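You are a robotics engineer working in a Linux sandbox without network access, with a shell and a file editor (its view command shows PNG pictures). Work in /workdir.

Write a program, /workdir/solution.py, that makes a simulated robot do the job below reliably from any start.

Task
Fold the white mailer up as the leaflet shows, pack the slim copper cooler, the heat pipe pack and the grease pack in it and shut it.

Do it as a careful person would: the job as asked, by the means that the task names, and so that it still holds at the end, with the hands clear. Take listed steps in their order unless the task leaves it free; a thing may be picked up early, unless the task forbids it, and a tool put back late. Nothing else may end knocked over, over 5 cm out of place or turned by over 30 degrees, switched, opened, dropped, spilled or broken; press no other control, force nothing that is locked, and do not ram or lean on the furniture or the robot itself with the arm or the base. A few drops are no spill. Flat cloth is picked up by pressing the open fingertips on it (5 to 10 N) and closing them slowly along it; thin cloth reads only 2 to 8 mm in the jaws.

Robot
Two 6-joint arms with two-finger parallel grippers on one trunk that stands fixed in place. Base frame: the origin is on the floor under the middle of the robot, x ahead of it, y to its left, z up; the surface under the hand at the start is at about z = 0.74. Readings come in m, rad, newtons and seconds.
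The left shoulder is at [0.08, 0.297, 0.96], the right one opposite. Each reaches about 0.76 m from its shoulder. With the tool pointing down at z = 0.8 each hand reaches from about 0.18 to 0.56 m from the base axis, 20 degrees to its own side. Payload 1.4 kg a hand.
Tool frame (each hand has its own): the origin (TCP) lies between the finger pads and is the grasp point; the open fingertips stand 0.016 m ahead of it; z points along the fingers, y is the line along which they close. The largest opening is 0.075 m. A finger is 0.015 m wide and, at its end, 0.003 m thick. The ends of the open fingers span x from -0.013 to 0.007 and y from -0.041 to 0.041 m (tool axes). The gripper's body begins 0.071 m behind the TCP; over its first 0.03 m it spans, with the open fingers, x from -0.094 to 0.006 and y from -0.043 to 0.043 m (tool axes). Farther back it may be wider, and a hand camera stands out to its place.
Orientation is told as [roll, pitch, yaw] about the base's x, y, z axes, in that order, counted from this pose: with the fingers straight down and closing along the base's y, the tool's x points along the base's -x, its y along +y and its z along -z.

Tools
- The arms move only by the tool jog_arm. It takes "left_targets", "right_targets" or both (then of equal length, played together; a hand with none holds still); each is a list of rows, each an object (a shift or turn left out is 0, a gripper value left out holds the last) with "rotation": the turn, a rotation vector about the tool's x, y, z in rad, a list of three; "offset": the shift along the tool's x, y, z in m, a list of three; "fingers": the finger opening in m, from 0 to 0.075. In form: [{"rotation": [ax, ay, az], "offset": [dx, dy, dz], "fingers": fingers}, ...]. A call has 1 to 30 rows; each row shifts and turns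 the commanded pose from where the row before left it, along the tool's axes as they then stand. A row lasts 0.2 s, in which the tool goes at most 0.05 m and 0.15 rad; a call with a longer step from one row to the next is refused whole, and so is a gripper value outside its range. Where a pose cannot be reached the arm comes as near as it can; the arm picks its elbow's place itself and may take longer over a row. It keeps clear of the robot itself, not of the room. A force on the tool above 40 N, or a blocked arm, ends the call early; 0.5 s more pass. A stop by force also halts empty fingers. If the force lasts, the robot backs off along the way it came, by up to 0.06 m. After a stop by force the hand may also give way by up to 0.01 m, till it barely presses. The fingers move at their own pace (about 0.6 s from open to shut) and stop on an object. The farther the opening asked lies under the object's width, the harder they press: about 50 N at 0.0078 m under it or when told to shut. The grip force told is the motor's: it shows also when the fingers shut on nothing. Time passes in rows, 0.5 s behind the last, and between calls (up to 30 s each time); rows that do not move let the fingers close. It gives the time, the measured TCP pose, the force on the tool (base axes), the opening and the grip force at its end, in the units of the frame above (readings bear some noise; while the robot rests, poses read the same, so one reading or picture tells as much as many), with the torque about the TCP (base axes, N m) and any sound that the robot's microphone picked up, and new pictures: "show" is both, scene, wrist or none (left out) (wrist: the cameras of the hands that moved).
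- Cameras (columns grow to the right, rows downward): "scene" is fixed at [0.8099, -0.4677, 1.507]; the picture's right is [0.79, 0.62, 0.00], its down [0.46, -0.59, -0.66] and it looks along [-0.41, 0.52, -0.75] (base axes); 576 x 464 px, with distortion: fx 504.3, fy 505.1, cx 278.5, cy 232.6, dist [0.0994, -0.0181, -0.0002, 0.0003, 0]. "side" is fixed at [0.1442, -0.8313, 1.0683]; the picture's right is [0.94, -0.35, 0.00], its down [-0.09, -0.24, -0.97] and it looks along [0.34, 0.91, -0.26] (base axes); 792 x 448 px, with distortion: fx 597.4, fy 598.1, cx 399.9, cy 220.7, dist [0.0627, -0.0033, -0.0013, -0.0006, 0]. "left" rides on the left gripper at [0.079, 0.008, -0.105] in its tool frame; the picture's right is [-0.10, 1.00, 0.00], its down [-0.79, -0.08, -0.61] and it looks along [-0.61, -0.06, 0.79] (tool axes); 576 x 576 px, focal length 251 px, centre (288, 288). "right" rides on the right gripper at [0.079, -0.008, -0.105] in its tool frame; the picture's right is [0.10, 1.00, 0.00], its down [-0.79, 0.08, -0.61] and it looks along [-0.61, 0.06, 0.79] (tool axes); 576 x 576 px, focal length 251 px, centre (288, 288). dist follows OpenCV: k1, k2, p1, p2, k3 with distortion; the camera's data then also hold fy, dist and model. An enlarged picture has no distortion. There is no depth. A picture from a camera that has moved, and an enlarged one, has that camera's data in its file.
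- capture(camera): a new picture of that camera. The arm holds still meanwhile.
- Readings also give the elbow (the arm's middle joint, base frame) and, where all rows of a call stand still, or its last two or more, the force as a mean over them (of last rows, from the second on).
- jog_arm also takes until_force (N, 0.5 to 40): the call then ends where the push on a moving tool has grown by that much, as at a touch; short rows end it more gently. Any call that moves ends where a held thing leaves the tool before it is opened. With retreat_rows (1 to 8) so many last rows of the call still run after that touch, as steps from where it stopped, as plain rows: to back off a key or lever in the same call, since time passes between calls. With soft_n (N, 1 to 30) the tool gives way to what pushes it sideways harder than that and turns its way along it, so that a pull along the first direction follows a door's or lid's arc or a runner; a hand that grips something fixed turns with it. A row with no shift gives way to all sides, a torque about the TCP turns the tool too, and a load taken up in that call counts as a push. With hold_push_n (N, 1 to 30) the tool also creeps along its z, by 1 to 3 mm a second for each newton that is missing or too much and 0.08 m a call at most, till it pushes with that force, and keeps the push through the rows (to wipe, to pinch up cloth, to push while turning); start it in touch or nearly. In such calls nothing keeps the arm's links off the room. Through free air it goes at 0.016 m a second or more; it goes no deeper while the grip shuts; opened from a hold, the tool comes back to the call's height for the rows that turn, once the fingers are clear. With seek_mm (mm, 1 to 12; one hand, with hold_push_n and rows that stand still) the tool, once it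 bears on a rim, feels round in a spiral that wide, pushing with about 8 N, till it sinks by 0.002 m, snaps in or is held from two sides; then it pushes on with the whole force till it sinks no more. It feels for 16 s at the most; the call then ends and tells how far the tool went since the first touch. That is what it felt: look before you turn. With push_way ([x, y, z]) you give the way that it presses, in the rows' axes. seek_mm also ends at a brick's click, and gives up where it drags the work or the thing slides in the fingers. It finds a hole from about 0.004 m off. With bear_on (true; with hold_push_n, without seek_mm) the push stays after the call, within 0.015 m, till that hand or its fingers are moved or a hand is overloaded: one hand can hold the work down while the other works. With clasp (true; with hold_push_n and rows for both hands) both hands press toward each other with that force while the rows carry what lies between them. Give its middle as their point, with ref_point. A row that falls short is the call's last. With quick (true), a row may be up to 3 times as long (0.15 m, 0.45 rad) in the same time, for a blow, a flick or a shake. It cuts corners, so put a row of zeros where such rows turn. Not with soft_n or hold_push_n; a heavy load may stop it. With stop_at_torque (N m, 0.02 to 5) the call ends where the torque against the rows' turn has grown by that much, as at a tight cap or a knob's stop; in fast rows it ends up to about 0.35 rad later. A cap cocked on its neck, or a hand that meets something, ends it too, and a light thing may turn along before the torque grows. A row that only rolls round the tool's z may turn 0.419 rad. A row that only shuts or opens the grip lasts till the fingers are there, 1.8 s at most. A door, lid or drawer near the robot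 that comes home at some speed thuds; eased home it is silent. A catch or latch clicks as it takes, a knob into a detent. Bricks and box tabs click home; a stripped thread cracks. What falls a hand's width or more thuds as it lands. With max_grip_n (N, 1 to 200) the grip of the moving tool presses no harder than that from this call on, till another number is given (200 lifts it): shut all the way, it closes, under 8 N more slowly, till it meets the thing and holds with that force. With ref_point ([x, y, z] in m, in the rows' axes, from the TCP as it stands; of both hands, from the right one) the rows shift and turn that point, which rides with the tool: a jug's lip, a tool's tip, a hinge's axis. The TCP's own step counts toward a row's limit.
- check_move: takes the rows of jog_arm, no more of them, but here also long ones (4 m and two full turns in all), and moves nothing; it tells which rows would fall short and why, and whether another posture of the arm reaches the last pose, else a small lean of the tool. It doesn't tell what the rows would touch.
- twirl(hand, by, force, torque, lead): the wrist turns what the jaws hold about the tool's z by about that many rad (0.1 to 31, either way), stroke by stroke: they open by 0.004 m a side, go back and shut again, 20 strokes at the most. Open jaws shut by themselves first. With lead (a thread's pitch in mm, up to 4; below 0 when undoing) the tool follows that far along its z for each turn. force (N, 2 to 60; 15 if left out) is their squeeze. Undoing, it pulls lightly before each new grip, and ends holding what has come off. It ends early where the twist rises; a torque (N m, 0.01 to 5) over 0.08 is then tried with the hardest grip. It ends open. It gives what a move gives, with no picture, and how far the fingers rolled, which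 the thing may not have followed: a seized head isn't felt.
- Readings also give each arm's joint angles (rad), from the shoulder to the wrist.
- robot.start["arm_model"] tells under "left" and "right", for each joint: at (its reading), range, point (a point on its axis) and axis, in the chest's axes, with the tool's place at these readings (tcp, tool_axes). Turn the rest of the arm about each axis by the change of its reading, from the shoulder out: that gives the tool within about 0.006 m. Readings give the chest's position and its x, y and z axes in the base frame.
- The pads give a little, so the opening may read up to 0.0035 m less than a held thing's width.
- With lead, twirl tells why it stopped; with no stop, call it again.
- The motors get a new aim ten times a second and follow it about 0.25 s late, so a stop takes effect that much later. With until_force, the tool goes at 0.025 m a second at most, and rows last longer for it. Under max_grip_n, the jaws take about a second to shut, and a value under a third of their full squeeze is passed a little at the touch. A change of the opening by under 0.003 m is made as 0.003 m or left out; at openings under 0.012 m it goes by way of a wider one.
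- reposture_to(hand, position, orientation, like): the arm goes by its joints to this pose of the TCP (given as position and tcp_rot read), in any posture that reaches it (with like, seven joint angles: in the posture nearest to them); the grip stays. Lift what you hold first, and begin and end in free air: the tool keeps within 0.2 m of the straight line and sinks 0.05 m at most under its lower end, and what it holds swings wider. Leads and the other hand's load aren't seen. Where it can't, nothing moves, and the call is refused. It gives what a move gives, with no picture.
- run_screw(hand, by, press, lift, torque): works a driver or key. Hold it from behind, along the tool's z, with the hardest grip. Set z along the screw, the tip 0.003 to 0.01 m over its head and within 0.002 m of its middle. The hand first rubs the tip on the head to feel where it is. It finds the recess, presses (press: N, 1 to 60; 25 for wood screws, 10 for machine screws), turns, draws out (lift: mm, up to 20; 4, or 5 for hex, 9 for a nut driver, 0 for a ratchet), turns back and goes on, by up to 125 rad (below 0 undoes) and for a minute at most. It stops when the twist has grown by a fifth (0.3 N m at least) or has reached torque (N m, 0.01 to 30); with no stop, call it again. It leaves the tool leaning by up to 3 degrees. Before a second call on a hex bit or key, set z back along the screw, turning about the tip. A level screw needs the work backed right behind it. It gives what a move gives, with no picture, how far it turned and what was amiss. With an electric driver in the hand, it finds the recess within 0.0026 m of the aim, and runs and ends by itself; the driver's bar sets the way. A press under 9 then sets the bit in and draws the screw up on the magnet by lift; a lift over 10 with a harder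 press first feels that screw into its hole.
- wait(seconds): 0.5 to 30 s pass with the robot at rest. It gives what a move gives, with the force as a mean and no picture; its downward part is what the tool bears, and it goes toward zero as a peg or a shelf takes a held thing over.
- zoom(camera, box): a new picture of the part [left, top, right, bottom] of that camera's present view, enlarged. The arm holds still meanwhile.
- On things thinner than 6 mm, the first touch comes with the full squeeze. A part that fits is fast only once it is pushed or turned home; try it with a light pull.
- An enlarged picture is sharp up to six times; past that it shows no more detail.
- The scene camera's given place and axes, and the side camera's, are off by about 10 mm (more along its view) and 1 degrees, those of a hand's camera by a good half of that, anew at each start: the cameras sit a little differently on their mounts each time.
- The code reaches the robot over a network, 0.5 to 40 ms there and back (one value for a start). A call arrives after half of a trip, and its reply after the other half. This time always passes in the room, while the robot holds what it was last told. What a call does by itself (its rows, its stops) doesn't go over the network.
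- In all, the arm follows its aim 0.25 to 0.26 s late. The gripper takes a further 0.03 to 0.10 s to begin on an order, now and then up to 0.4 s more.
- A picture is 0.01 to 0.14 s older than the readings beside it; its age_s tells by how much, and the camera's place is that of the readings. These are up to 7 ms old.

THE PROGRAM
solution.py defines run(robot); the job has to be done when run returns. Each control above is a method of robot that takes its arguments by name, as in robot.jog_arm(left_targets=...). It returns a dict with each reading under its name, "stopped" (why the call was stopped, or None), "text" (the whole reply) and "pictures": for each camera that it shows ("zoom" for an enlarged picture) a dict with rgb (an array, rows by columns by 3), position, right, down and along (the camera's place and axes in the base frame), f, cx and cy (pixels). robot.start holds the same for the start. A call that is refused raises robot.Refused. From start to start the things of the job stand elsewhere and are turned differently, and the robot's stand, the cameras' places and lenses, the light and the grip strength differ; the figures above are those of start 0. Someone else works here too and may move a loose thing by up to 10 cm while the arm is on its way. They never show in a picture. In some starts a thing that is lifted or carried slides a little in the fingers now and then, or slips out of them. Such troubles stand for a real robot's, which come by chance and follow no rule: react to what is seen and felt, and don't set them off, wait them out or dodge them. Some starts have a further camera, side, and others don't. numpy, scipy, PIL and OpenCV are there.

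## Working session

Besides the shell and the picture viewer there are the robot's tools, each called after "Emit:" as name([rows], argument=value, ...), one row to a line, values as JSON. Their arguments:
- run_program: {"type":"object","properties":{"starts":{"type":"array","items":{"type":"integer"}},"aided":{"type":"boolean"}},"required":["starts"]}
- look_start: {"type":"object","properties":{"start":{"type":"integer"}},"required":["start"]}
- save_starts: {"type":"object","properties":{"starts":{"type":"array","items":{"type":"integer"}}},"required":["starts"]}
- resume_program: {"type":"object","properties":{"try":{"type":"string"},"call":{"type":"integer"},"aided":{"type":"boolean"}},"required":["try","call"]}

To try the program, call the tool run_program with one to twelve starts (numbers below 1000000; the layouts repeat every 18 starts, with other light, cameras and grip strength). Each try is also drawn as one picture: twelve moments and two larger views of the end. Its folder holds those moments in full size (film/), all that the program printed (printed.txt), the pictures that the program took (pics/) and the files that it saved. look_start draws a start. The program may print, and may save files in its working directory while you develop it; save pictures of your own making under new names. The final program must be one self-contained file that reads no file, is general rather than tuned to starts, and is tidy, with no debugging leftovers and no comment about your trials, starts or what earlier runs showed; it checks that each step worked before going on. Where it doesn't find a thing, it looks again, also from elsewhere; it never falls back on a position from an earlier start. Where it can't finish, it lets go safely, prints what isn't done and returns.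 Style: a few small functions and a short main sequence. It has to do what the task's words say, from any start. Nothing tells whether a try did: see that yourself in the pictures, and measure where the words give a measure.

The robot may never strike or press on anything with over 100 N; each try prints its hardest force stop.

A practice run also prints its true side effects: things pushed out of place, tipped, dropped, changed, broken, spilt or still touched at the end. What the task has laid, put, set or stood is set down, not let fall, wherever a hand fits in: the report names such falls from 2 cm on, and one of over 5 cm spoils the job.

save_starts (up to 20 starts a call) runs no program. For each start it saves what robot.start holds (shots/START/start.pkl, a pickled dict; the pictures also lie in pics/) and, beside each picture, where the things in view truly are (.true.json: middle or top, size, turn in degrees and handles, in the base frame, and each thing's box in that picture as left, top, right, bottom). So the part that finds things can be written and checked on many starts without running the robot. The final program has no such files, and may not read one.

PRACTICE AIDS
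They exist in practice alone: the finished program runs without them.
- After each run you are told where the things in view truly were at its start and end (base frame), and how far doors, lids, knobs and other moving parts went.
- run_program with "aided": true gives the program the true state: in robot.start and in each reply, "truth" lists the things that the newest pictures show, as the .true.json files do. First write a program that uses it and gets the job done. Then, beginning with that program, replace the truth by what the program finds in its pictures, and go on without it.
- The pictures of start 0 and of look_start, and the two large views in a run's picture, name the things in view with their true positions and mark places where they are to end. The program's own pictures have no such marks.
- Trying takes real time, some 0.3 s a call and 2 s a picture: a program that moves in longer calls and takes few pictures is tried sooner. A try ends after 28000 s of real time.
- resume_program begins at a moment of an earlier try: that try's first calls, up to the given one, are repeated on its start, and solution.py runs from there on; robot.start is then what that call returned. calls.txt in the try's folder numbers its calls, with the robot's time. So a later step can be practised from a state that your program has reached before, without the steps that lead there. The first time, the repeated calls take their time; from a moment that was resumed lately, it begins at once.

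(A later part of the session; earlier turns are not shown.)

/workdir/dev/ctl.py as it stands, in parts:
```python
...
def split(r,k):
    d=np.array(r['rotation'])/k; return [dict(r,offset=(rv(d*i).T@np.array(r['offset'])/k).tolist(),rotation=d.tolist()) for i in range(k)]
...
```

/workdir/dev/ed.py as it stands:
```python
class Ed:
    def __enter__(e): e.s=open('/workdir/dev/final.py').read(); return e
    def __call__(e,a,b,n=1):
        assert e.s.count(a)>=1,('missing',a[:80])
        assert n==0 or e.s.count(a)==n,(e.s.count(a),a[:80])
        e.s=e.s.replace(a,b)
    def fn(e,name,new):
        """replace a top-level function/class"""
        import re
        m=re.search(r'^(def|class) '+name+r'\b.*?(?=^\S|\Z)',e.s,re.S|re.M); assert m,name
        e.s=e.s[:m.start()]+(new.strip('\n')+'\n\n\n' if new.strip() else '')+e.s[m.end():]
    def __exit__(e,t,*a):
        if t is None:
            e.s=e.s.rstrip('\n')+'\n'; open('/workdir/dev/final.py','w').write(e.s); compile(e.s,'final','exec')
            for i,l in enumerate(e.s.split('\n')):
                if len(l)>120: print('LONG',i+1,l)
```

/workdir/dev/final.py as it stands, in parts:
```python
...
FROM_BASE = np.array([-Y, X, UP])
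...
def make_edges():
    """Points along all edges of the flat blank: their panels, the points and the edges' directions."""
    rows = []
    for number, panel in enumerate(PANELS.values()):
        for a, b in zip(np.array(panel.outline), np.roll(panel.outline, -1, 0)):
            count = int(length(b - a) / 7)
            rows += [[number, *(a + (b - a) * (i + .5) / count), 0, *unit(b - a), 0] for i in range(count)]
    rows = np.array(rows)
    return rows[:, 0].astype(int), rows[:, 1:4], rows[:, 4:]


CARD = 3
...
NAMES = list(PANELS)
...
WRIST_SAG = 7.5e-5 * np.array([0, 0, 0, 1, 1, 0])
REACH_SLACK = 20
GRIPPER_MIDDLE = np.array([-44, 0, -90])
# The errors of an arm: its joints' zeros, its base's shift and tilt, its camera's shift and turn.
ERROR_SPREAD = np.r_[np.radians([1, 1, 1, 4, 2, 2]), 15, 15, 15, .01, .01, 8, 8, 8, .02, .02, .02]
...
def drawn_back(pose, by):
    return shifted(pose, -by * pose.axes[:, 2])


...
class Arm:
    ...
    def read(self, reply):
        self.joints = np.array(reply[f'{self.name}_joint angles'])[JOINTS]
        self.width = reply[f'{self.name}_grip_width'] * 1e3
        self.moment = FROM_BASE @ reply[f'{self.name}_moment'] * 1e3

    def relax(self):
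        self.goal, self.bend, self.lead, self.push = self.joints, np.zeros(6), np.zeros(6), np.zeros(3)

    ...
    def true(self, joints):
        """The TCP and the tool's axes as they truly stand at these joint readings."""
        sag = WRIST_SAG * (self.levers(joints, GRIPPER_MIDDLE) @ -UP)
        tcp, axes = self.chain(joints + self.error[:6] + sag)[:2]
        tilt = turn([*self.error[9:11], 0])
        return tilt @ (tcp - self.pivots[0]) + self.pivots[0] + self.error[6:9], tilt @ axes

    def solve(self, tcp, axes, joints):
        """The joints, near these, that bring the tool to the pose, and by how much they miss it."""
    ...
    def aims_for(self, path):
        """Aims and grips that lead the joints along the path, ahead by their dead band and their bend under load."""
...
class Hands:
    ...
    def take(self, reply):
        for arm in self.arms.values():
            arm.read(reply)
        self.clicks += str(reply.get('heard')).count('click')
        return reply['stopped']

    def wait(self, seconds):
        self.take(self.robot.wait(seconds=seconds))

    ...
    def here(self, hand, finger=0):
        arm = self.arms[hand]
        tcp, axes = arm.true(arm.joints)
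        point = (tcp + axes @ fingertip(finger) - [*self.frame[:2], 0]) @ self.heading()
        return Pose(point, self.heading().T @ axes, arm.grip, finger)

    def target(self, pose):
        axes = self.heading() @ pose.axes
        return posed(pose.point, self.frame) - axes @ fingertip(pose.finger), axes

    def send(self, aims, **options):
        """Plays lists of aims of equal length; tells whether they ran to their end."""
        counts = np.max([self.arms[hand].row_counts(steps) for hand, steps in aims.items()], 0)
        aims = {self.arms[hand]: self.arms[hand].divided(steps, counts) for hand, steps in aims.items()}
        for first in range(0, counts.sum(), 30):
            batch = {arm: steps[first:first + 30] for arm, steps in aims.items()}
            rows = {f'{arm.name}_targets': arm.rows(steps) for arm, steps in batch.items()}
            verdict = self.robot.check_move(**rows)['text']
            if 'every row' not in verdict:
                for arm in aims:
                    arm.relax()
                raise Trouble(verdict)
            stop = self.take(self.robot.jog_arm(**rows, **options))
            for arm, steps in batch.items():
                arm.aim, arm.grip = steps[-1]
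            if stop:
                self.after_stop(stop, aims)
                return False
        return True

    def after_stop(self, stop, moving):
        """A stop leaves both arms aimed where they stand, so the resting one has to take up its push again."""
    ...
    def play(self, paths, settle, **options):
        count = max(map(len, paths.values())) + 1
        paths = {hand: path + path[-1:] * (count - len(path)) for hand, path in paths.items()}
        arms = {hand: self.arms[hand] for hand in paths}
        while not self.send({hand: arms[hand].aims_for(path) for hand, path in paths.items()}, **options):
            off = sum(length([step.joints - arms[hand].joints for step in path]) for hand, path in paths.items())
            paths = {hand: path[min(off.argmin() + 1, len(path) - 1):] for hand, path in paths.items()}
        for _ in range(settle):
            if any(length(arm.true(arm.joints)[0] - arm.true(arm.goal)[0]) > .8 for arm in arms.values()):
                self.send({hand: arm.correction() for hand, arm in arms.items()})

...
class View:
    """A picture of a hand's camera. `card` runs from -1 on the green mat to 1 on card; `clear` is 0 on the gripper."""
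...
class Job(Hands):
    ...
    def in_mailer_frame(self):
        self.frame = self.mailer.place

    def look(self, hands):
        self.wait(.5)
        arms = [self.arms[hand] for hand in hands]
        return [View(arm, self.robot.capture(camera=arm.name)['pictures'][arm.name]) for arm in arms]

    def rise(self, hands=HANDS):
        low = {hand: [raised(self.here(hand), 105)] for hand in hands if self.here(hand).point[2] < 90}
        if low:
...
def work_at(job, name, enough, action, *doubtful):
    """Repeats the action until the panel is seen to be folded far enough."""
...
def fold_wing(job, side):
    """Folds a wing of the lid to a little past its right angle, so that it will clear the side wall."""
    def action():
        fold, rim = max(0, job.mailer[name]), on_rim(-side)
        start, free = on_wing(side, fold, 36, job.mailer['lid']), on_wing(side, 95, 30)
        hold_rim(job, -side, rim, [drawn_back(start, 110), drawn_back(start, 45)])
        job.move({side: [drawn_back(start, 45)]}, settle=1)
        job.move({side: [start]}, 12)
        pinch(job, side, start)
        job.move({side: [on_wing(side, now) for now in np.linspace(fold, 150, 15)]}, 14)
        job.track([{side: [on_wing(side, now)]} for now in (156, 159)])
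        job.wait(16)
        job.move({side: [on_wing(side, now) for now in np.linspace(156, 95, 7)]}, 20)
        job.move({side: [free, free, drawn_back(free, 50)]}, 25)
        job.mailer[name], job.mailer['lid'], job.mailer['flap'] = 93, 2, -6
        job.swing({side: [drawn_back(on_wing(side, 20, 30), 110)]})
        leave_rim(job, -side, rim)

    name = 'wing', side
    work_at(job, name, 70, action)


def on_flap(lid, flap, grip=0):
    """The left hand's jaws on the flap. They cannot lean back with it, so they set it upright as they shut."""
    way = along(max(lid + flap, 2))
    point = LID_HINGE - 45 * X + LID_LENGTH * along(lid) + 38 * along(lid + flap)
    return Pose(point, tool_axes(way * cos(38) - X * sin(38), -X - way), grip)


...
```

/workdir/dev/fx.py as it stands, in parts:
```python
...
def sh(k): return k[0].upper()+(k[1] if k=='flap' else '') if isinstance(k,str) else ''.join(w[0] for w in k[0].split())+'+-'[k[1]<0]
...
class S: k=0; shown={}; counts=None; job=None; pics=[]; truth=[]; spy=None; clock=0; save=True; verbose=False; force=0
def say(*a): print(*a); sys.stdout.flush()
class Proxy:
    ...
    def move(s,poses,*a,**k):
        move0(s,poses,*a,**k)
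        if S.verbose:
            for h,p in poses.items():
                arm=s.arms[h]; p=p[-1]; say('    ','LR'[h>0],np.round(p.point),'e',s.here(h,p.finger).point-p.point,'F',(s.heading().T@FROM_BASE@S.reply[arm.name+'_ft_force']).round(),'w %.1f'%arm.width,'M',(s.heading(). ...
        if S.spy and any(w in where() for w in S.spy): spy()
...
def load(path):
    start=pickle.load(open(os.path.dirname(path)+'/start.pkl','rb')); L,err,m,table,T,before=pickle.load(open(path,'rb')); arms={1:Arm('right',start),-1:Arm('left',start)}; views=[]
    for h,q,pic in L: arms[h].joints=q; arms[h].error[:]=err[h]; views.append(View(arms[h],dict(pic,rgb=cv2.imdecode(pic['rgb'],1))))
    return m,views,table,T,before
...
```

```bash
cat /workdir/solution.py; cd /workdir/runs; for d in 129* 130*; do echo $d; cat $d/out.txt | cut -c1-250; done
```

```text
import numpy as np
from PIL import Image
def run(robot):
    s=robot.start
    print({k:s[k] for k in ('left_position','left_tcp_rot','left_ft_force','left_moment','left_grip_width','left_finger_force')})
    T={}
    for cam in ('left','right','scene'):
        r=robot.capture(camera=cam); Image.fromarray(r['pictures'][cam]['rgb']).save(f'x_{cam}.png')
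        T.update({t['name']:t.get('now',(t.get('centre'),t.get('yaw'))) for t in r.get('truth',[])})
    print({k:v for k,v in T.items() if any(w in k for w in ('lid','flap','back wall')) or k=='white mailer'})
129_start1018
130_start1018cat: 129_start1018/out.txt: No such file or directory
cat: 130_start1018/out.txt: No such file or directory
```

```bash
cd /workdir/runs; cat 128_start1018/out.txt | cut -c1-250; cat 128_start1018/solution.py; cat 129_start1018/printed.txt 130_start1018/printed.txt | cut -c1-600; grep -n "MARK 11" -A 12 125_start1011/out.txt | cut -c1-220
```

```text
     R [ 80. -12.  72.] e [ 1.2 -7.9 -5.2] F [ 5.  1. 20.] w 0.0 M [  -0. -100.  -40.] rot [-0.4  0.3  0.4] hold_rim:1525>
     L [-148.   48.  177.] e [ 0.7 -0.4 -3.6] F [ 1.  0. -4.] w 35.5 M [140.  60. 120.] rot [-0.3  0.2  0.2] action:1544>
     L [-131.   52.  135.] e [ 0.1  0.1 -1. ] F [-2. -0.  3.] w 35.5 M [-140.  -50.  -80.] rot [-0.1  0.2  0.7] action:1545>
  >> e01 be-=90 i+=86 t+=94 | [ -1. 367.  -4.] action:1545>
     L [-131.   52.  135.] e [ 1.6  2.9 -1.1] F [-3. -2.  3.] w 2.1 M [ -30. -520. -130.] rot [ 0.3 -0.4  1.1] pinch:1352>
  >> e02 L=5 w-=4 | [ -0. 371.  -6.] pinch:1352>
     L [-40.  30. 134.] e [1.4 1.  0.1] F [-8. -6. -2.] w 2.1 M [ -30.  320. -230.] rot [-0.1  0.  -0.7] action:1547>
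  >> e03 Fl=-26 L=3 w-=151 | [ -1. 370.  -6.] action:1547>
     L [-37.  35. 134.] e [-0.3  0.3 -0.7] F [-9. -8. -3.] w 2.1 M [  60.  -60. -230.] rot [-0.1  0.2 -0.3] action:1548>
  >> e04 w-=157 | [ -1. 370.  -6.] action:1548>
     L [-36.  37. 134.] e [-1.3 -3.6  0.3] F [-8. -9. -2.] w 2.1 M [ 100.  -70. -410.] rot [-1.   0.7 -1.4] action:1548>
  >> e05  | [ -2. 368.  -4.] action:1548>
     L [-78.   6. 132.] e [-1.8 -2.3  0.8] F [4. 5. 4.] w 2.1 M [ -90. -170.  220.] rot [-0.7  0.1  1.2] action:1550>
  >> e06 F=90 w-=96 | [ -2. 367.  -4.] action:1550>
     L [-76. -16. 177.] e [0.1 1.1 0.2] F [-1.  1. -4.] w 30.1 M [  20. -120. -100.] rot [ 0.2 -0.1  0.6] action:1551>
     R [135. -30. 129.] e [-1.6 -1.9  1.6] F [-3.  3. -4.] w 0.0 M [  90.  -60. -120.] rot [ 0.5 -0.1 -0.2] leave_rim:1529>
 n07 t=902 inspect at [ -3.2 368.9  -3.8] err [-1.2  1.9  0.2] Fl=-13/-12 c=116
--- MARK 12 call 887 t 902 F 21 cpu 5 (fold the left wing)
     R [ 80. -12.  72.] e [ 0.7 -7.4 -5.6] F [ 6. -0. 20.] w 0.0 M [-30. -70.  20.] rot [-0.1  0.1  0. ] hold_rim:1525>
     L [-45.  57. 216.] e [-0.3  1.8 -0.3] F [-0.  1.  2.] w 44.5 M [-100.  -40.  -90.] rot [0.1 0.3 0.5] action:1577>
  >> e08 L=1 w-=94 | [ -2. 367.  -4.] action:1577>
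     L [-45.  57. 216.] e [0.  2.6 0.8] F [-4. -1.  4.] w 2.2 M [ -70. -220. -370.] rot [ 0.1 -0.   0.7] pinch:1352>
  >> e09 Fl=4 L=-2 | [ -2. 367.  -4.] pinch:1352>
     L [-45. 151. 123.] e [-3.1  1.9  9.6] F [-0. -1.  6.] w 2.1 M [-340.   80. -140.] rot [ 0.6 -0.   0.2] bend:1570>
     L [-45. 125. 185.] e [-0.5  3.7 -2.1] F [0. 1. 1.] w 1.9 M [ 190.  190. -160.] rot [ 0.4 -0.3 -0.1] bend:1570>
     L [-165.   65.  225.] e [-1.8  1.6  0.8] F [1. 8. 1.] w 43.5 M [80. 80. 80.] rot [-0.   0.   0.4] action:1582>
     R [135. -30. 129.] e [-2.1  0.1  1.4] F [-2.  2. -4.] w 0.0 M [  90.  -40. -130.] rot [ 0.6  0.  -0.2] leave_rim:1529>
 n10 t=950 inspect at [ -3.1 369.1  -4. ] err [-1.1  2.1 -0. ] Fl=57/56 L=-40/-37 c=124
--- MARK 13 call 927 t 950 F 21 cpu 11 (fold the flap)
DONE
import sys; sys.path.insert(0,'/workdir/dev')
from fx import *
def run(robot):
    job=begin(robot,'125_start1018:11'); S.verbose=True; S.spy=['action:1545','action:1546','action:1547','action:1548','action:1550','action:1577','action:1578']; S.cam='scene'
    go(13)
{'left_position': [0.4015, 0.0345, 0.8909], 'left_tcp_rot': [-0.028, -0.412, 1.141], 'left_ft_force': [-8.4, 9.4, -2.8], 'left_moment': [-0.16, -0.11, -0.51], 'left_grip_width': 0.0022, 'left_finger_force': 55.8}
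{'white mailer': ([0.366, 0.002, 0.743], -93.0), 'white mailer left lid wing': 155.8, 'white mailer lid': 2.3, 'white mailer right lid wing': 92.8, 'white mailer tuck flap': -27.3, 'white mailer back wall': 90.1}
{'left_position': [0.4528, 0.0507, 0.9109], 'left_tcp_rot': [-0.323, -0.618, -1.393], 'left_ft_force': [-2.2, 1.8, 0.4], 'left_moment': [-0.09, 0.1, -0.07], 'left_grip_width': 0.0443, 'left_finger_force': 0.0}
{'white mailer': ([0.368, 0.002, 0.742], -95.0), 'white mailer right lid wing': 92.7, 'white mailer tuck flap': -29.2, 'white mailer lid': 10.9, 'white mailer left lid wing': 75.9, 'white mailer back wall': 91.1}
42:--- MARK 11 call 795 t 803 F 21 cpu 71 (fold the right wing)
43- n20 t=868 inspect at [ -0.8 399.7  -2.6] err [1.2 1.7 0.4] i+=86/91 t+=94/91 w-=93/91 c=89
44---- MARK 12 call 839 t 868 F 19 cpu 74 (fold the left wing)
45-   TROUBLE ('a pose is out of reach',) <fold_flap:1585 work_at:1193 attempt:1115 action:1575 arc:459 reached:357>
46- n21 t=901 inspect at [ -1.2 399.7  -2.9] err [0.8 1.7 0.1]  c=86
47-   TROUBLE ('a pose is out of reach',) <fold_flap:1585 work_at:1193 attempt:1115 action:1575 arc:459 reached:357>
48- n22 t=935 inspect at [ -1.  400.1  -2.9] err [1.  2.1 0.1]  c=90
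49-   TROUBLE ('a pose is out of reach',) <fold_flap:1585 work_at:1193 attempt:1115 action:1575 arc:459 reached:357>
50- n23 t=970 inspect at [ -0.9 399.8  -2.8] err [1.1 1.8 0.2]  c=93
51-   TROUBLE ('a pose is out of reach',) <fold_flap:1585 work_at:1193 attempt:1115 action:1575 arc:459 reached:357>
52- n24 t=1005 inspect at [ -0.8 399.7  -2.7] err [1.2 1.7 0.3]  c=93
53-   TROUBLE ('a pose is out of reach',) <fold_flap:1585 work_at:1193 attempt:1115 action:1575 arc:459 reached:357>
54- n25 t=1040 inspect at [ -0.8 399.8  -2.8] err [0.2 1.8 0.2]  c=95
```

```bash
cd /workdir/dev; cat > /tmp/a.py <<'E'
from fx import *
j,calls,start,shown=pickle.load(open('/workdir/runs/125_start1018/mark_12.pkl','rb'))
m=j.mailer
print({sh(n):round(m[n],1) for n in NAMES}, m.place, shown)
p=on_flap(m['lid'],m['flap'],44); print(p.point)
j.in_mailer_frame()
print(j.target(p)[0])
arm=j.arms[-1]
print(arm.error[:6]*57.3, arm.error[6:])
for h in (1,-1):
    arm=j.arms[h]
    print(np.degrees(arm.aim-arm.joints))
E
python - < /tmp/a.py; diff <(sed -n '/^def on_flap/,/^def hooking/p' old/final_115.py) <(sed -n '/^def on_flap/,/^def hooking/p' final.py); grep -n "MARK 10" -A 5 ../runs/125_start1018/out.txt | cut -c1-220
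```

```text
{'B': np.float64(88.2), 'F': np.float64(88.9), 'L': np.float64(2.6), 'Fl': np.float64(-12.0), 'fe+': np.float64(89.9), 'be+': np.float64(89.9), 'o+': np.float64(89.4), 't+': np.float64(90.1), 'i+': np.float64(90.0), 'w+': np.float64(90.3), 'fe-': np.float64(89.8), 'be-': np.float64(89.5), 'o-': np.float64(89.4), 't-': np.float64(90.3), 'i-': np.float64(90.2), 'w-': np.float64(79.4)} [ -3.4 367.3  -0.1] {('back ear', 1): 89.5, ('back ear', -1): 91.6, ('inner', 1): 86.1, ('inner', -1): 86.1, 'front': 87.9, ('front ear', 1): 89.5, ('front ear', -1): 89.5, 'back': 88.9, ('top', 1): 93.3, ('outer', 1): 89.6, ('top', -1): 93.3, ('outer', -1): 89.6, 'flap': -12.7, ('wing', 1): 92.9, ('wing', -1): 75.6}
[-45.   60.1 216.4]
[-54.3 429.7 229.6]
[-0.3  0.4  0.8 -1.7 -0.6 -2. ] [-0.4 -1.5 -0.2  0.   0.   5.1  3.  -0.7  0.   0.   0. ]
[-0.1  1.2 -1.4  0.9  1.   0.6]
[ 2.3 -7.  -2.8  8.5  2.1  2. ]
2,4c2,4
<     """The left hand's jaws on the flap."""
<     way = along(lid + flap)
<     point = LID_HINGE - 45 * X + LID_LENGTH * along(lid) + 38 * way
---
>     """The left hand's jaws on the flap. They cannot lean back with it, so they set it upright as they shut."""
>     way = along(max(lid + flap, 2))
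>     point = LID_HINGE - 45 * X + LID_LENGTH * along(lid) + 38 * along(lid + flap)
42:--- MARK 10 call 793 t 774 F 24 cpu 75 (fold the left side)
43- n20 t=840 inspect at [ -2.2 369.   -4. ] err [-1.2  2.   0. ] Fl=-13/-13 t+=81/90 w+=93/90 c=116
44---- MARK 11 call 837 t 840 F 19 cpu 79 (fold the right wing)
45- n21 t=903 inspect at [ -3.4 367.3  -3. ] err [-1.4  2.3  0. ] i+=86/90 t+=93/90 w-=76/79 c=98
46---- MARK 12 call 881 t 903 F 20 cpu 83 (fold the left wing)
47-   TROUBLE ('the jaws missed the card',) <fold_flap:1585 work_at:1193 attempt:1115 action:1577 pinch:1353>
```

```bash
cat > /workdir/solution.py <<'E'
import numpy as np
def run(robot):
    s=robot.start
    print(s['text'][:1500])
    print(s.get('stopped'), np.degrees(s['left_joint angles']).round(1))
E
cd /workdir; diff runs/125_start1018/solution.py /dev/null | head; cat runs/125_start1018/printed.txt | head -20
```

```text
1,5d0
< import sys; sys.path.insert(0,'/workdir/dev')
< from fx import *
< def run(robot):
<     job=begin(robot,''); pass
<     go(99)
```

Emit:
resume_program(try="125_start1018", call=860)

```text
start 1018: the program ran to its end; ended at 883 s after 0 calls; force stops 0; side effects: parcel left dust is still touched; parcel flap is still touched; parcel right roll is still touched; picture: runs/131_start1018/film.png
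truly, at the start (base frame, m): white mailer middle [0.441, 0.051, 0.741], turned -139.0 degrees; slim copper cooler middle [0.525, 0.319, 0.748], turned 169.0 degrees; white mailer inside top [0.443, 0.048, 0.743], turned -139.0 degrees; heat pipe pack middle [0.5, -0.34, 0.748], turned -53.0 degrees; grease pack middle [0.369, 0.236, 0.748], turned 60.0 degrees; white mailer right wall top middle [0.317, -0.058, 0.741], turned to -0.0 degrees (shut 90.0, open 0.0); white mailer right inner wall middle [0.289, -0.082, 0.741], turned to 0.0 degrees (shut 90.0, open 0.0); white mailer right outer wall middle [0.345, -0.033, 0.741], turned to -0.0 degrees (shut 90.0, open 0.0); white mailer right back ear middle [0.413, -0.092, 0.741], turned to 0.0 degrees (shut 90.0, open 0.0); white mailer right front ear middle [0.295, 0.042, 0.741], turned to -0.0 degrees (shut 90.0, open 0.0); white mailer right lid wing middle [0.479, -0.155, 0.741], turned to 0.0 degrees (shut 90.0, open 0.0); white mailer back wall middle [0.5, -0.017, 0.741], turned to -0.0 degrees (shut 90.0, open 0.0); white mailer front wall middle [0.381, 0.119, 0.741], turned to 0.0 degrees (shut 90.0, open 0.0); white mailer lid middle [0.559, -0.084, 0.741], turned to -0.0 degrees (shut 90.0, open 0.0); white mailer left front ear middle [0.468, 0.194, 0.741], turned to -0.0 degrees (shut 90.0, open 0.0); white mailer left back ear middle [0.586, 0.06, 0.741], turned to 0.0 degrees (shut 90.0, open 0.0)
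truly, at the end (base frame, m): white mailer middle [0.365, 0.002, 0.742], turned -93.0 degrees; slim copper cooler middle [0.525, 0.319, 0.748], turned 169.0 degrees; white mailer inside top [0.369, 0.002, 0.743], turned -93.0 degrees; heat pipe pack middle [0.5, -0.34, 0.748], turned -53.0 degrees; grease pack middle [0.424, 0.436, 0.748], turned -180.0 degrees; white mailer right wall top middle [0.361, -0.087, 0.809], turned to 94.3 degrees (shut 90.0, open 0.0); white mailer left lid wing middle [0.398, 0.08, 0.864], turned to 95.2 degrees (shut 90.0, open 0.0); white mailer right front ear middle [0.329, -0.086, 0.774], turned to 90.0 degrees (shut 90.0, open 0.0); white mailer right outer wall middle [0.36, -0.091, 0.776], turned to 90.4 degrees (shut 90.0, open 0.0); white mailer right inner wall middle [0.361, -0.084, 0.775], turned to 86.1 degrees (shut 90.0, open 0.0); white mailer right lid wing middle [0.39, -0.08, 0.863], turned to 92.8 degrees (shut 90.0, open 0.0); white mailer left wall top middle [0.37, 0.092, 0.81], turned to 93.4 degrees (shut 90.0, open 0.0); white mailer lid middle [0.419, -0.001, 0.865], turned to 2.9 degrees (shut 90.0, open 0.0); white mailer front wall middle [0.308, 0.005, 0.775], turned to 89.5 degrees (shut 90.0, open 0.0); white mailer left inner wall middle [0.369, 0.089, 0.776], turned to 86.0 degrees (shut 90.0, open 0.0); white mailer left outer wall middle [0.37, 0.096, 0.776], turned to 89.6 degrees (shut 90.0, open 0.0)
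truly, parts that move: white mailer right wall top turns from 90 (shut) to 0 (open) degrees: -0 at the start, -0 to 94.3 on the way, 94.3 at the end; white mailer right inner wall turns from 90 (shut) to 0 (open) degrees: 0 at the start, 0 to 86.2 on the way, 86.1 at the end; white mailer right outer wall turns from 90 (shut) to 0 (open) degrees: -0 at the start, -0 to 90.4 on the way, 90.4 at the end; white mailer right back ear turns from 90 (shut) to 0 (open) degrees: 0 at the start, 0 to 0 on the way, 0 at the end; white mailer right front ear turns from 90 (shut) to 0 (open) degrees: -0 at the start, -0 to 90 on the way, 90 at the end; white mailer right lid wing turns from 90 (shut) to 0 (open) degrees: 0 at the start, 0 to 92.8 on the way, 92.8 at the end; white mailer back wall turns from 90 (shut) to 0 (open) degrees: -0 at the start, -0 to 90.1 on the way, 90 at the end; white mailer front wall turns from 90 (shut) to 0 (open) degrees: 0 at the start, 0 to 89.5 on the way, 89.5 at the end
clock: 883.2
left_position: [0.3702, 0.0803, 0.8867]
left_tcp_rot: [-0.003, -0.419, 0.071]
left_ft_force: [4.7, -4.6, 1.6]
left_moment: [-0.25, 0.03, 0.2]
left_grip_width: 0.0021
left_finger_force: 55.8
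left_joint angles: [0.663, 0.3, 0.0, 1.855, 0.663, 1.845, 0.689]
left_elbow: [0.1369, 0.24, 1.2122]
right_position: [0.3393, -0.0869, 0.8114]
right_tcp_rot: [0.97, -0.129, -0.284]
right_ft_force: [1.8, -4.1, 16.1]
right_moment: [0.06, 0.04, 0.07]
right_grip_width: 0.0
right_finger_force: 40.2
right_joint angles: [0.262, 0.447, 0.0, 2.536, -0.56, 0.84, 0.764]
right_elbow: [0.189, -0.2649, 1.1979]
left joints allow a turn about the tool's z of: [2.793, -1.396]
chest position: [-0.0003, -0.0001, 0.9602]
chest axes: [[1.0, 0.0, 0.0002], [0.0, 1.0, -0.0001], [-0.0002, 0.0001, 1.0]]
None [ 38.   17.2   0.  106.3  38.  105.7  39.5]
```

Emit:
resume_program(try="125_start1018", call=862)

```text
start 1018: the program ran to its end; ended at 885 s after 0 calls; force stops 0; side effects: parcel right roll is still touched; picture: runs/132_start1018/film.png
truly, at the start (base frame, m): white mailer middle [0.441, 0.051, 0.741], turned -139.0 degrees; slim copper cooler middle [0.525, 0.319, 0.748], turned 169.0 degrees; white mailer inside top [0.443, 0.048, 0.743], turned -139.0 degrees; heat pipe pack middle [0.5, -0.34, 0.748], turned -53.0 degrees; grease pack middle [0.369, 0.236, 0.748], turned 60.0 degrees; white mailer right wall top middle [0.317, -0.058, 0.741], turned to -0.0 degrees (shut 90.0, open 0.0); white mailer right inner wall middle [0.289, -0.082, 0.741], turned to 0.0 degrees (shut 90.0, open 0.0); white mailer right outer wall middle [0.345, -0.033, 0.741], turned to -0.0 degrees (shut 90.0, open 0.0); white mailer right back ear middle [0.413, -0.092, 0.741], turned to 0.0 degrees (shut 90.0, open 0.0); white mailer right front ear middle [0.295, 0.042, 0.741], turned to -0.0 degrees (shut 90.0, open 0.0); white mailer right lid wing middle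 [0.479, -0.155, 0.741], turned to 0.0 degrees (shut 90.0, open 0.0); white mailer back wall middle [0.5, -0.017, 0.741], turned to -0.0 degrees (shut 90.0, open 0.0); white mailer front wall middle [0.381, 0.119, 0.741], turned to 0.0 degrees (shut 90.0, open 0.0); white mailer lid middle [0.559, -0.084, 0.741], turned to -0.0 degrees (shut 90.0, open 0.0); white mailer left front ear middle [0.468, 0.194, 0.741], turned to -0.0 degrees (shut 90.0, open 0.0); white mailer left back ear middle [0.586, 0.06, 0.741], turned to 0.0 degrees (shut 90.0, open 0.0)
truly, at the end (base frame, m): white mailer middle [0.365, 0.002, 0.741], turned -93.0 degrees; slim copper cooler middle [0.525, 0.319, 0.748], turned 169.0 degrees; white mailer inside top [0.369, 0.002, 0.743], turned -93.0 degrees; heat pipe pack middle [0.5, -0.34, 0.748], turned -53.0 degrees; grease pack middle [0.424, 0.436, 0.748], turned -180.0 degrees; white mailer right wall top middle [0.361, -0.087, 0.809], turned to 94.3 degrees (shut 90.0, open 0.0); white mailer left lid wing middle [0.4, 0.081, 0.864], turned to 93.5 degrees (shut 90.0, open 0.0); white mailer right front ear middle [0.329, -0.086, 0.774], turned to 89.8 degrees (shut 90.0, open 0.0); white mailer right outer wall middle [0.36, -0.091, 0.776], turned to 90.2 degrees (shut 90.0, open 0.0); white mailer right inner wall middle [0.361, -0.084, 0.775], turned to 86.1 degrees (shut 90.0, open 0.0); white mailer right lid wing middle [0.391, -0.08, 0.864], turned to 92.8 degrees (shut 90.0, open 0.0); white mailer left wall top middle [0.37, 0.092, 0.809], turned to 93.4 degrees (shut 90.0, open 0.0); white mailer lid middle [0.42, 0.0, 0.864], turned to 1.2 degrees (shut 90.0, open 0.0); white mailer front wall middle [0.308, 0.005,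 0.775], turned to 89.5 degrees (shut 90.0, open 0.0); white mailer left inner wall middle [0.37, 0.089, 0.776], turned to 86.0 degrees (shut 90.0, open 0.0); white mailer left outer wall middle [0.37, 0.096, 0.776], turned to 89.6 degrees (shut 90.0, open 0.0)
truly, parts that move: white mailer right wall top turns from 90 (shut) to 0 (open) degrees: -0 at the start, -0 to 94.3 on the way, 94.3 at the end; white mailer right inner wall turns from 90 (shut) to 0 (open) degrees: 0 at the start, 0 to 86.2 on the way, 86.1 at the end; white mailer right outer wall turns from 90 (shut) to 0 (open) degrees: -0 at the start, -0 to 90.4 on the way, 90.2 at the end; white mailer right back ear turns from 90 (shut) to 0 (open) degrees: 0 at the start, 0 to 0 on the way, 0 at the end; white mailer right front ear turns from 90 (shut) to 0 (open) degrees: -0 at the start, -0 to 90 on the way, 89.8 at the end; white mailer right lid wing turns from 90 (shut) to 0 (open) degrees: 0 at the start, 0 to 92.8 on the way, 92.8 at the end; white mailer back wall turns from 90 (shut) to 0 (open) degrees: -0 at the start, -0 to 90.1 on the way, 90 at the end; white mailer front wall turns from 90 (shut) to 0 (open) degrees: 0 at the start, 0 to 89.5 on the way, 89.5 at the end
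clock: 884.7
left_position: [0.37, 0.0804, 0.8864]
left_tcp_rot: [0.0, -0.419, 0.068]
left_ft_force: [0.4, -0.1, -1.0]
left_moment: [-0.04, -0.04, -0.01]
left_grip_width: 0.0301
left_finger_force: 0.0
left_joint angles: [0.665, 0.302, 0.0, 1.855, 0.665, 1.847, 0.689]
left_elbow: [0.1369, 0.239, 1.2122]
left hand out of reach, approached as far as the arm can: row 1 (row 1: the arm can't take that pose from this posture; short by 0.0 m and 0.052 rad)
right_position: [0.3392, -0.0868, 0.8114]
right_tcp_rot: [0.97, -0.129, -0.284]
right_ft_force: [1.9, -3.3, 15.6]
right_moment: [0.05, 0.07, 0.1]
right_grip_width: 0.0
right_finger_force: 40.2
right_joint angles: [0.262, 0.447, 0.0, 2.536, -0.56, 0.84, 0.764]
right_elbow: [0.189, -0.2649, 1.1979]
left joints allow a turn about the tool's z of: [2.793, -1.396]
chest position: [-0.0002, -0.0001, 0.9602]
chest axes: [[1.0, 0.0, 0.0001], [0.0, 1.0, 0.0], [-0.0001, 0.0, 1.0]]
None [ 38.1  17.3   0.  106.3  38.1 105.8  39.5]
```

Emit:
resume_program(try="125_start1018", call=864)

```text
start 1018: the program ran to its end; ended at 888 s after 0 calls; force stops 0; side effects: parcel right roll is still touched; picture: runs/133_start1018/film.png
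truly, at the start (base frame, m): white mailer middle [0.441, 0.051, 0.741], turned -139.0 degrees; slim copper cooler middle [0.525, 0.319, 0.748], turned 169.0 degrees; white mailer inside top [0.443, 0.048, 0.743], turned -139.0 degrees; heat pipe pack middle [0.5, -0.34, 0.748], turned -53.0 degrees; grease pack middle [0.369, 0.236, 0.748], turned 60.0 degrees; white mailer right wall top middle [0.317, -0.058, 0.741], turned to -0.0 degrees (shut 90.0, open 0.0); white mailer right inner wall middle [0.289, -0.082, 0.741], turned to 0.0 degrees (shut 90.0, open 0.0); white mailer right outer wall middle [0.345, -0.033, 0.741], turned to -0.0 degrees (shut 90.0, open 0.0); white mailer right back ear middle [0.413, -0.092, 0.741], turned to 0.0 degrees (shut 90.0, open 0.0); white mailer right front ear middle [0.295, 0.042, 0.741], turned to -0.0 degrees (shut 90.0, open 0.0); white mailer right lid wing middle [0.479, -0.155, 0.741], turned to 0.0 degrees (shut 90.0, open 0.0); white mailer back wall middle [0.5, -0.017, 0.741], turned to -0.0 degrees (shut 90.0, open 0.0); white mailer front wall middle [0.381, 0.119, 0.741], turned to 0.0 degrees (shut 90.0, open 0.0); white mailer lid middle [0.559, -0.084, 0.741], turned to -0.0 degrees (shut 90.0, open 0.0); white mailer left front ear middle [0.468, 0.194, 0.741], turned to -0.0 degrees (shut 90.0, open 0.0); white mailer left back ear middle [0.586, 0.06, 0.741], turned to 0.0 degrees (shut 90.0, open 0.0)
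truly, at the end (base frame, m): white mailer middle [0.365, 0.002, 0.741], turned -93.0 degrees; slim copper cooler middle [0.525, 0.319, 0.748], turned 169.0 degrees; white mailer inside top [0.369, 0.002, 0.743], turned -93.0 degrees; heat pipe pack middle [0.5, -0.34, 0.748], turned -53.0 degrees; grease pack middle [0.424, 0.436, 0.748], turned -180.0 degrees; white mailer right wall top middle [0.361, -0.087, 0.809], turned to 94.3 degrees (shut 90.0, open 0.0); white mailer right front ear middle [0.329, -0.086, 0.774], turned to 89.9 degrees (shut 90.0, open 0.0); white mailer right outer wall middle [0.36, -0.091, 0.776], turned to 90.3 degrees (shut 90.0, open 0.0); white mailer right inner wall middle [0.361, -0.084, 0.775], turned to 86.1 degrees (shut 90.0, open 0.0); white mailer right lid wing middle [0.392, -0.08, 0.864], turned to 92.8 degrees (shut 90.0, open 0.0); white mailer front wall middle [0.308, 0.005, 0.775], turned to 89.5 degrees (shut 90.0, open 0.0); white mailer left lid wing middle [0.402, 0.089, 0.864], turned to 75.6 degrees (shut 90.0, open 0.0); white mailer back wall middle [0.422, -0.001, 0.776], turned to 90.0 degrees (shut 90.0, open 0.0); white mailer lid middle [0.421, -0.001, 0.864], turned to 0.2 degrees (shut 90.0, open 0.0); white mailer left wall top middle [0.37, 0.092, 0.809], turned to 93.4 degrees (shut 90.0, open 0.0); white mailer tuck flap middle [0.428, -0.001, 0.949], turned to -13.1 degrees (shut 90.0, open 0.0)
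truly, parts that move: white mailer right wall top turns from 90 (shut) to 0 (open) degrees: -0 at the start, -0 to 94.3 on the way, 94.3 at the end; white mailer right inner wall turns from 90 (shut) to 0 (open) degrees: 0 at the start, 0 to 86.1 on the way, 86.1 at the end; white mailer right outer wall turns from 90 (shut) to 0 (open) degrees: -0 at the start, -0 to 90.3 on the way, 90.3 at the end; white mailer right back ear turns from 90 (shut) to 0 (open) degrees: 0 at the start, 0 to 0 on the way, 0 at the end; white mailer right front ear turns from 90 (shut) to 0 (open) degrees: -0 at the start, -0 to 89.9 on the way, 89.9 at the end; white mailer right lid wing turns from 90 (shut) to 0 (open) degrees: 0 at the start, 0 to 92.8 on the way, 92.8 at the end; white mailer back wall turns from 90 (shut) to 0 (open) degrees: -0 at the start, -0 to 90 on the way, 90 at the end; white mailer front wall turns from 90 (shut) to 0 (open) degrees: 0 at the start, 0 to 89.5 on the way, 89.5 at the end
clock: 888.0
left_position: [0.4144, 0.1708, 0.9355]
left_tcp_rot: [-0.005, -0.368, -1.25]
left_ft_force: [-1.6, -0.6, -5.2]
left_moment: [0.01, -0.16, 0.09]
left_grip_width: 0.0301
left_finger_force: 0.0
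left_joint angles: [0.309, 0.309, 0.0, 1.63, 0.983, 1.272, -0.909]
left_elbow: [0.1559, 0.27, 1.2112]
right_position: [0.3393, -0.0867, 0.8114]
right_tcp_rot: [0.97, -0.129, -0.284]
right_ft_force: [1.8, -3.5, 15.8]
right_moment: [0.05, 0.07, 0.11]
right_grip_width: 0.0
right_finger_force: 40.2
right_joint angles: [0.262, 0.447, 0.0, 2.538, -0.562, 0.84, 0.764]
right_elbow: [0.189, -0.2649, 1.1979]
left joints allow a turn about the tool's z of: [1.047, -3.142]
chest position: [-0.0002, -0.0001, 0.9602]
chest axes: [[1.0, 0.0, 0.0001], [0.0, 1.0, 0.0], [-0.0001, 0.0, 1.0]]
None [ 17.7  17.7   0.   93.4  56.3  72.9 -52.1]
```

```bash
cat > /workdir/solution.py <<'E'
import sys; sys.path.insert(0,'/workdir/dev')
from fx import *
def run(robot):
    j,calls,start,shown=pickle.load(open('/workdir/runs/125_start1018/mark_11.pkl','rb'))
    j.robot=robot; j.take(dict(robot.start,stopped=None)); print(list(robot.start.keys()))
    arm=j.arms[-1]
    for a in j.arms.values(): a.relax(); a.aim=a.joints; a.grip=a.width
    j.in_mailer_frame()
    def probe(label):
        q=arm.aim.copy(); out=[]
        for s in (1,-1):
            j.send({-1:[(q+s*np.radians(3),30)]*2+[(q,30)]*3}); out.append(np.degrees(arm.joints-q))
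        print(label,out,np.mean(out,0).round(2))
    p=j.here(-1)
    j.move({-1:[drawn_back(p,80)]})
    probe('as measured')
    r=robot.wait(seconds=.5); j.take(r); q=arm.joints.copy(); t=r['clock']
    r=robot.reposture_to(hand='left',position=r['left_position'],orientation=r['left_tcp_rot'],like=r['left_joint angles']); j.take(r)
    print(r['text'][:700]); print('moved',np.degrees(arm.joints-q),r['clock']-t)
    arm.aim=q
    probe('after reposture')
    r=robot.jog_arm(left_targets=[{'offset':[0,0,-.001]}]*2,until_force=5); j.take(r); print(r['stopped']); 
    arm.aim=arm.solve(*(lambda t,a:(t-2*a[:,2],a))(*arm.true(arm.aim)),arm.aim)[0]
    probe('after until_force')
E
```

```text
(no output)
```

Emit:
resume_program(try="125_start1018", call=862)

```text
start 1018: the program ran to its end; ended at 901 s after 17 calls; force stops 0; side effects: parcel right roll is still touched; picture: runs/134_start1018/film.png
truly, at the start (base frame, m): white mailer middle [0.441, 0.051, 0.741], turned -139.0 degrees; slim copper cooler middle [0.525, 0.319, 0.748], turned 169.0 degrees; white mailer inside top [0.443, 0.048, 0.743], turned -139.0 degrees; heat pipe pack middle [0.5, -0.34, 0.748], turned -53.0 degrees; grease pack middle [0.369, 0.236, 0.748], turned 60.0 degrees; white mailer right wall top middle [0.317, -0.058, 0.741], turned to -0.0 degrees (shut 90.0, open 0.0); white mailer right inner wall middle [0.289, -0.082, 0.741], turned to 0.0 degrees (shut 90.0, open 0.0); white mailer right outer wall middle [0.345, -0.033, 0.741], turned to -0.0 degrees (shut 90.0, open 0.0); white mailer right back ear middle [0.413, -0.092, 0.741], turned to 0.0 degrees (shut 90.0, open 0.0); white mailer right front ear middle [0.295, 0.042, 0.741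], turned to -0.0 degrees (shut 90.0, open 0.0); white mailer right lid wing middle [0.479, -0.155, 0.741], turned to 0.0 degrees (shut 90.0, open 0.0); white mailer back wall middle [0.5, -0.017, 0.741], turned to -0.0 degrees (shut 90.0, open 0.0); white mailer front wall middle [0.381, 0.119, 0.741], turned to 0.0 degrees (shut 90.0, open 0.0); white mailer lid middle [0.559, -0.084, 0.741], turned to -0.0 degrees (shut 90.0, open 0.0); white mailer left front ear middle [0.468, 0.194, 0.741], turned to -0.0 degrees (shut 90.0, open 0.0); white mailer left back ear middle [0.586, 0.06, 0.741], turned to 0.0 degrees (shut 90.0, open 0.0)
truly, at the end (base frame, m): white mailer middle [0.365, 0.002, 0.741], turned -93.0 degrees; slim copper cooler middle [0.525, 0.319, 0.748], turned 169.0 degrees; white mailer inside top [0.369, 0.002, 0.743], turned -93.0 degrees; heat pipe pack middle [0.5, -0.34, 0.748], turned -53.0 degrees; grease pack middle [0.424, 0.436, 0.748], turned -180.0 degrees; white mailer right wall top middle [0.361, -0.087, 0.809], turned to 94.3 degrees (shut 90.0, open 0.0); white mailer right front ear middle [0.329, -0.086, 0.774], turned to 90.0 degrees (shut 90.0, open 0.0); white mailer right outer wall middle [0.36, -0.091, 0.776], turned to 90.4 degrees (shut 90.0, open 0.0); white mailer right inner wall middle [0.361, -0.084, 0.775], turned to 86.1 degrees (shut 90.0, open 0.0); white mailer right lid wing middle [0.391, -0.08, 0.864], turned to 92.8 degrees (shut 90.0, open 0.0); white mailer front wall middle [0.308, 0.005, 0.775], turned to 89.5 degrees (shut 90.0, open 0.0); white mailer tuck flap middle [0.426, -0.001, 0.949], turned to -13.1 degrees (shut 90.0, open 0.0); white mailer back wall middle [0.422, -0.001, 0.776],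 turned to 90.0 degrees (shut 90.0, open 0.0); white mailer lid middle [0.42, 0.0, 0.864], turned to 1.2 degrees (shut 90.0, open 0.0); white mailer left lid wing middle [0.399, 0.081, 0.864], turned to 93.5 degrees (shut 90.0, open 0.0); white mailer left wall top middle [0.37, 0.092, 0.809], turned to 93.3 degrees (shut 90.0, open 0.0)
truly, parts that move: white mailer right wall top turns from 90 (shut) to 0 (open) degrees: -0 at the start, -0 to 94.3 on the way, 94.3 at the end; white mailer right inner wall turns from 90 (shut) to 0 (open) degrees: 0 at the start, 0 to 86.1 on the way, 86.1 at the end; white mailer right outer wall turns from 90 (shut) to 0 (open) degrees: -0 at the start, -0 to 90.4 on the way, 90.4 at the end; white mailer right back ear turns from 90 (shut) to 0 (open) degrees: 0 at the start, 0 to 0 on the way, 0 at the end; white mailer right front ear turns from 90 (shut) to 0 (open) degrees: -0 at the start, -0 to 90 on the way, 90 at the end; white mailer right lid wing turns from 90 (shut) to 0 (open) degrees: 0 at the start, 0 to 92.8 on the way, 92.8 at the end; white mailer back wall turns from 90 (shut) to 0 (open) degrees: -0 at the start, -0 to 90 on the way, 90 at the end; white mailer front wall turns from 90 (shut) to 0 (open) degrees: 0 at the start, 0 to 89.5 on the way, 89.5 at the end
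['stopped', 'text', 'clock', 'left_position', 'left_tcp_rot', 'left_ft_force', 'left_moment', 'left_grip_width', 'left_finger_force', 'left_joint angles', 'left_elbow', 'left hand out of reach, approached as far as the arm can', 'right_position', 'right_tcp_rot', 'right_ft_force', 'right_moment', 'right_grip_width', 'right_finger_force', 'right_joint angles', 'right_elbow', "left joints allow a turn about the tool's z of", 'chest position', 'chest axes', 'pictures', 'arm_model']
as measured [array([ 0.2,  2.8, -1.4,  2.4,  0.5,  0.6]), array([-0.2,  0.2, -2.5, -0.2, -1.1, -0.5])] [-0.   1.5 -2.   1.1 -0.3  0. ]
clock: 892.0
left_position: [0.3441, 0.0721, 0.9841]
left_tcp_rot: [-0.056, -0.463, 0.097]
left_ft_force: [0.9, 0.7, 0.2]
left_moment: [-0.02, -0.01, -0.02]
left_grip_width: 0.0301
left_finger_force: 0.1
left_joint angles: [0.728, 0.133, 0.0, 1.681, 0.963, 1.864, 0.759]
left_elbow: [0.1009, 0.2629, 1.2219]
right_position: [0.3393, -0.0866, 0.8114]
right_tcp_rot: [0.97, -0.129, -0.284]
right_ft_force: [1.6, -2.9, 16.3]
right_moment: [0.11, 0.11, 0.09]
right_grip_width: 0.0
right_finger_force: 40.7
right_joint angles: [0.262, 0.447, 0.0, 2.538, -0.562, 0.841, 0.766]
right_elbow: [0.189, -0.2649, 1.1979]
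chest position: [-0.0002, -0.0001, 0.9602]
chest axes: [[1.0, 0.0, 0.0001], [0.0, 1.0, 0.0]
moved [-0.1  0.   0.   0.  -0.1  0. ] 0.7000000000000455
after reposture [array([0.2, 1.2, 1.7, 0.6, 0.9, 0.4]), array([-0.2, -1. , -1.1, -0.6, -0.9, -0.3])] [-0.   0.1  0.3  0.  -0.   0.1]
None
after until_force [array([0.6, 1.4, 0.8, 1.6, 1.2, 0.8]), array([-0.1, -1.4, -0.2, -1.2, -0.7, -0.4])] [0.2 0.  0.3 0.2 0.2 0.2]
```

```bash
cd /workdir/dev; cp final.py old/final_134.py; cat > /tmp/a.py <<'E'
from ed import *
with Ed() as e:
    e("""        self.moment = FROM_BASE @ reply[f'{self.name}_moment'] * 1e3
""","""        self.moment = FROM_BASE @ reply[f'{self.name}_moment'] * 1e3
        self.stand = {'position': reply[f'{self.name}_position'], 'orientation': reply[f'{self.name}_tcp_rot'],
                      'like': reply[f'{self.name}_joint angles']}
""")
    e("""            stop = self.take(self.robot.jog_arm(**rows, **options))
            for arm, steps in batch.items():
                arm.aim, arm.grip = steps[-1]
            if stop:
                self.after_stop(stop, aims)
                return False
        return True
""","""            reply = self.robot.jog_arm(**rows, **options)
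            self.take(reply)
            for arm, steps in batch.items():
                arm.aim, arm.grip = steps[-1]
            if reply['stopped']:
                self.after_stop(reply['stopped'], aims)
                return False
            if 'out of reach' in reply['text']:
                for arm in aims:
                    self.aim_anew(arm)
                    arm.grip = -1
                return False
        return True

    def aim_anew(self, arm):
        \"\"\"Aims the arm where it stands, for when its motors' aim is no longer known.\"\"\"
        with suppress(self.robot.Refused):
            self.robot.reposture_to(hand=arm.name, **arm.stand)
        arm.aim = arm.joints
        arm.relax()
""")
    e("""        self.clicks += str(reply.get('heard')).count('click')
        return reply['stopped']
""","""        self.clicks += str(reply.get('heard')).count('click')
""")
    e("""        while not self.send({hand: arms[hand].aims_for(path) for hand, path in paths.items()}, **options):
            off =""","""        for _ in range(count):
            if self.send({hand: arms[hand].aims_for(path) for hand, path in paths.items()}, **options):
                break
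            off =""")
    e("""        arms = [self.arms[hand] for hand in hands]
        return [View(""","""        arms = [self.arms[hand] for hand in hands]
        for arm in arms:
            if abs(arm.aim - arm.joints).max() > ASTRAY:
                self.aim_anew(arm)
        return [View(""")
    e("""REACH_SLACK = 20
""","""REACH_SLACK = 20
ASTRAY = np.radians(3.5)
""")
    e("work_at(job, name, 70, action)","work_at(job, name, 83, action)")
E
python - < /tmp/a.py; grep -n "\.grip\b" final.py | head -40
python - <<'E'
import re
s=open('/workdir/dev/fx.py').read()
if 'SHORT' not in s:
    s=s.replace("""            return r
        return g
def where""","""            if k=='jog_arm' and 'out of reach' in r['text']: say('   SHORT',[l[:150] for l in r['text'].split('\\n') if 'out of reach' in l],where())
            if k=='reposture_to': say('   REAIM',a['hand'],[np.degrees(x.aim-x.joints) for x in S.job.arms.values() if x.name==a['hand']],where())
            return r
        return g
def where""")
    open('/workdir/dev/fx.py','w').write(s)
E
cat su.py
```

```text
258:        self.aim, self.grip = self.joints, self.width
333:        return [(np.where(abs(error) < .0015, self.joints + .7 * ahead, onward), self.grip)]
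350:        for (start, before), (end, grip) in zip([(self.aim, self.grip)] + aims, aims):
388:        return Pose(point, self.heading().T @ axes, arm.grip, finger)
409:                arm.aim, arm.grip = steps[-1]
416:                    arm.grip = -1
429:        resting = {hand: [(arm.aim, arm.grip)] for hand, arm in self.arms.items() if arm not in moving}
434:            arm.grip = -1
465:                path.append(Waypoint(joints, bend, pose.grip))
479:            path += [Waypoint(joints, np.zeros(6), pose.grip) for joints in np.linspace(start, end, rows + 1)[1:]]
1257:    held, wide = arm.width > shut.grip + 3, over(0).grip
1636:    poses = on_lid(73, poses[-1].grip + 12, 22, 5), on_lid(76, 70, 14, 5), on_lid(82, press=4)
import sys,glob,re
for d in sorted(sum([glob.glob(f'/workdir/runs/{p}*') for p in sys.argv[1:]],[])):
    L=open(d+'/out.txt').read().split('\n'); out=[]; T=0; seg=[]; cs=[]; sl=0; ar=[]
    usual={1:2,2:2,5:2}
    for l in L:
        l=re.sub(r'\s+',' ',l).replace('[ ','[').replace(' ]',']').replace('; the commanded pose is now the measured one','').strip()
        if 'slid' in l: sl+=1
        if 'tint area' in l: ar.append(l.split()[-1])
        if re.search('TROUBLE|FAILED|DONE',l) or 'STOP' in l and 'left the tool' in l or 'SOUND' in l and 'click, click' not in l: out.append('  '+(l if len(l)<200 else l[:110]+'..'+l[-80:]))
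        if ' inspect ' in l:
            seg.append(l); cs.append(int(l.split('c=')[-1])); last=l
            bad=[m for m in re.findall(r'(\S+)=(-?\d+)/(-?\d+)',l) if abs(int(m[1])-int(m[2]))>7 and m[0][0] not in 'it']
            if bad: out.append(f'  {l[:4]} off {bad}')
        if l.startswith('find'): seg.append(l)
        if 'MARK' in l:
            k=int(l.split()[2]); Fo=int(l.split(' F ')[1].split()[0]); ins=[x for x in seg if 'inspect' in x]; fi=[x for x in seg if 'find' in x]
            if k and (len(ins)>(2 if k in(1,2,5,9,10) else 1) or len(fi)>2): out+=['    '+x[:130] for x in seg]
            if Fo>27: out.append(f'  mark {k} F {Fo}')
            if k==0: out.append(f'  strokes {sl} finds {len(fi)} t {l.split(" t ")[1].split()[0]} '+[re.sub(r"\s+"," ",x) for x in L if 'survey' in x][-1][18:])
            seg=[]; T=l.split(' t ')[1].split()[0]
    A={}
    for l in L:
        if 'MARK 16' in l: break
        A.update({m[0]:m[1] for m in re.findall(r'(w[+-]|L|Fl)=(-?\d+)/',l)})
    print(d.split('/')[-1],'t',T if 'T' in dir() else '','cmin',min(cs or [0]),'tint',*ar,A); print('\n'.join(out+['    '+x[:130] for x in seg])); 
    if cs: print('  last',last[:110])
```

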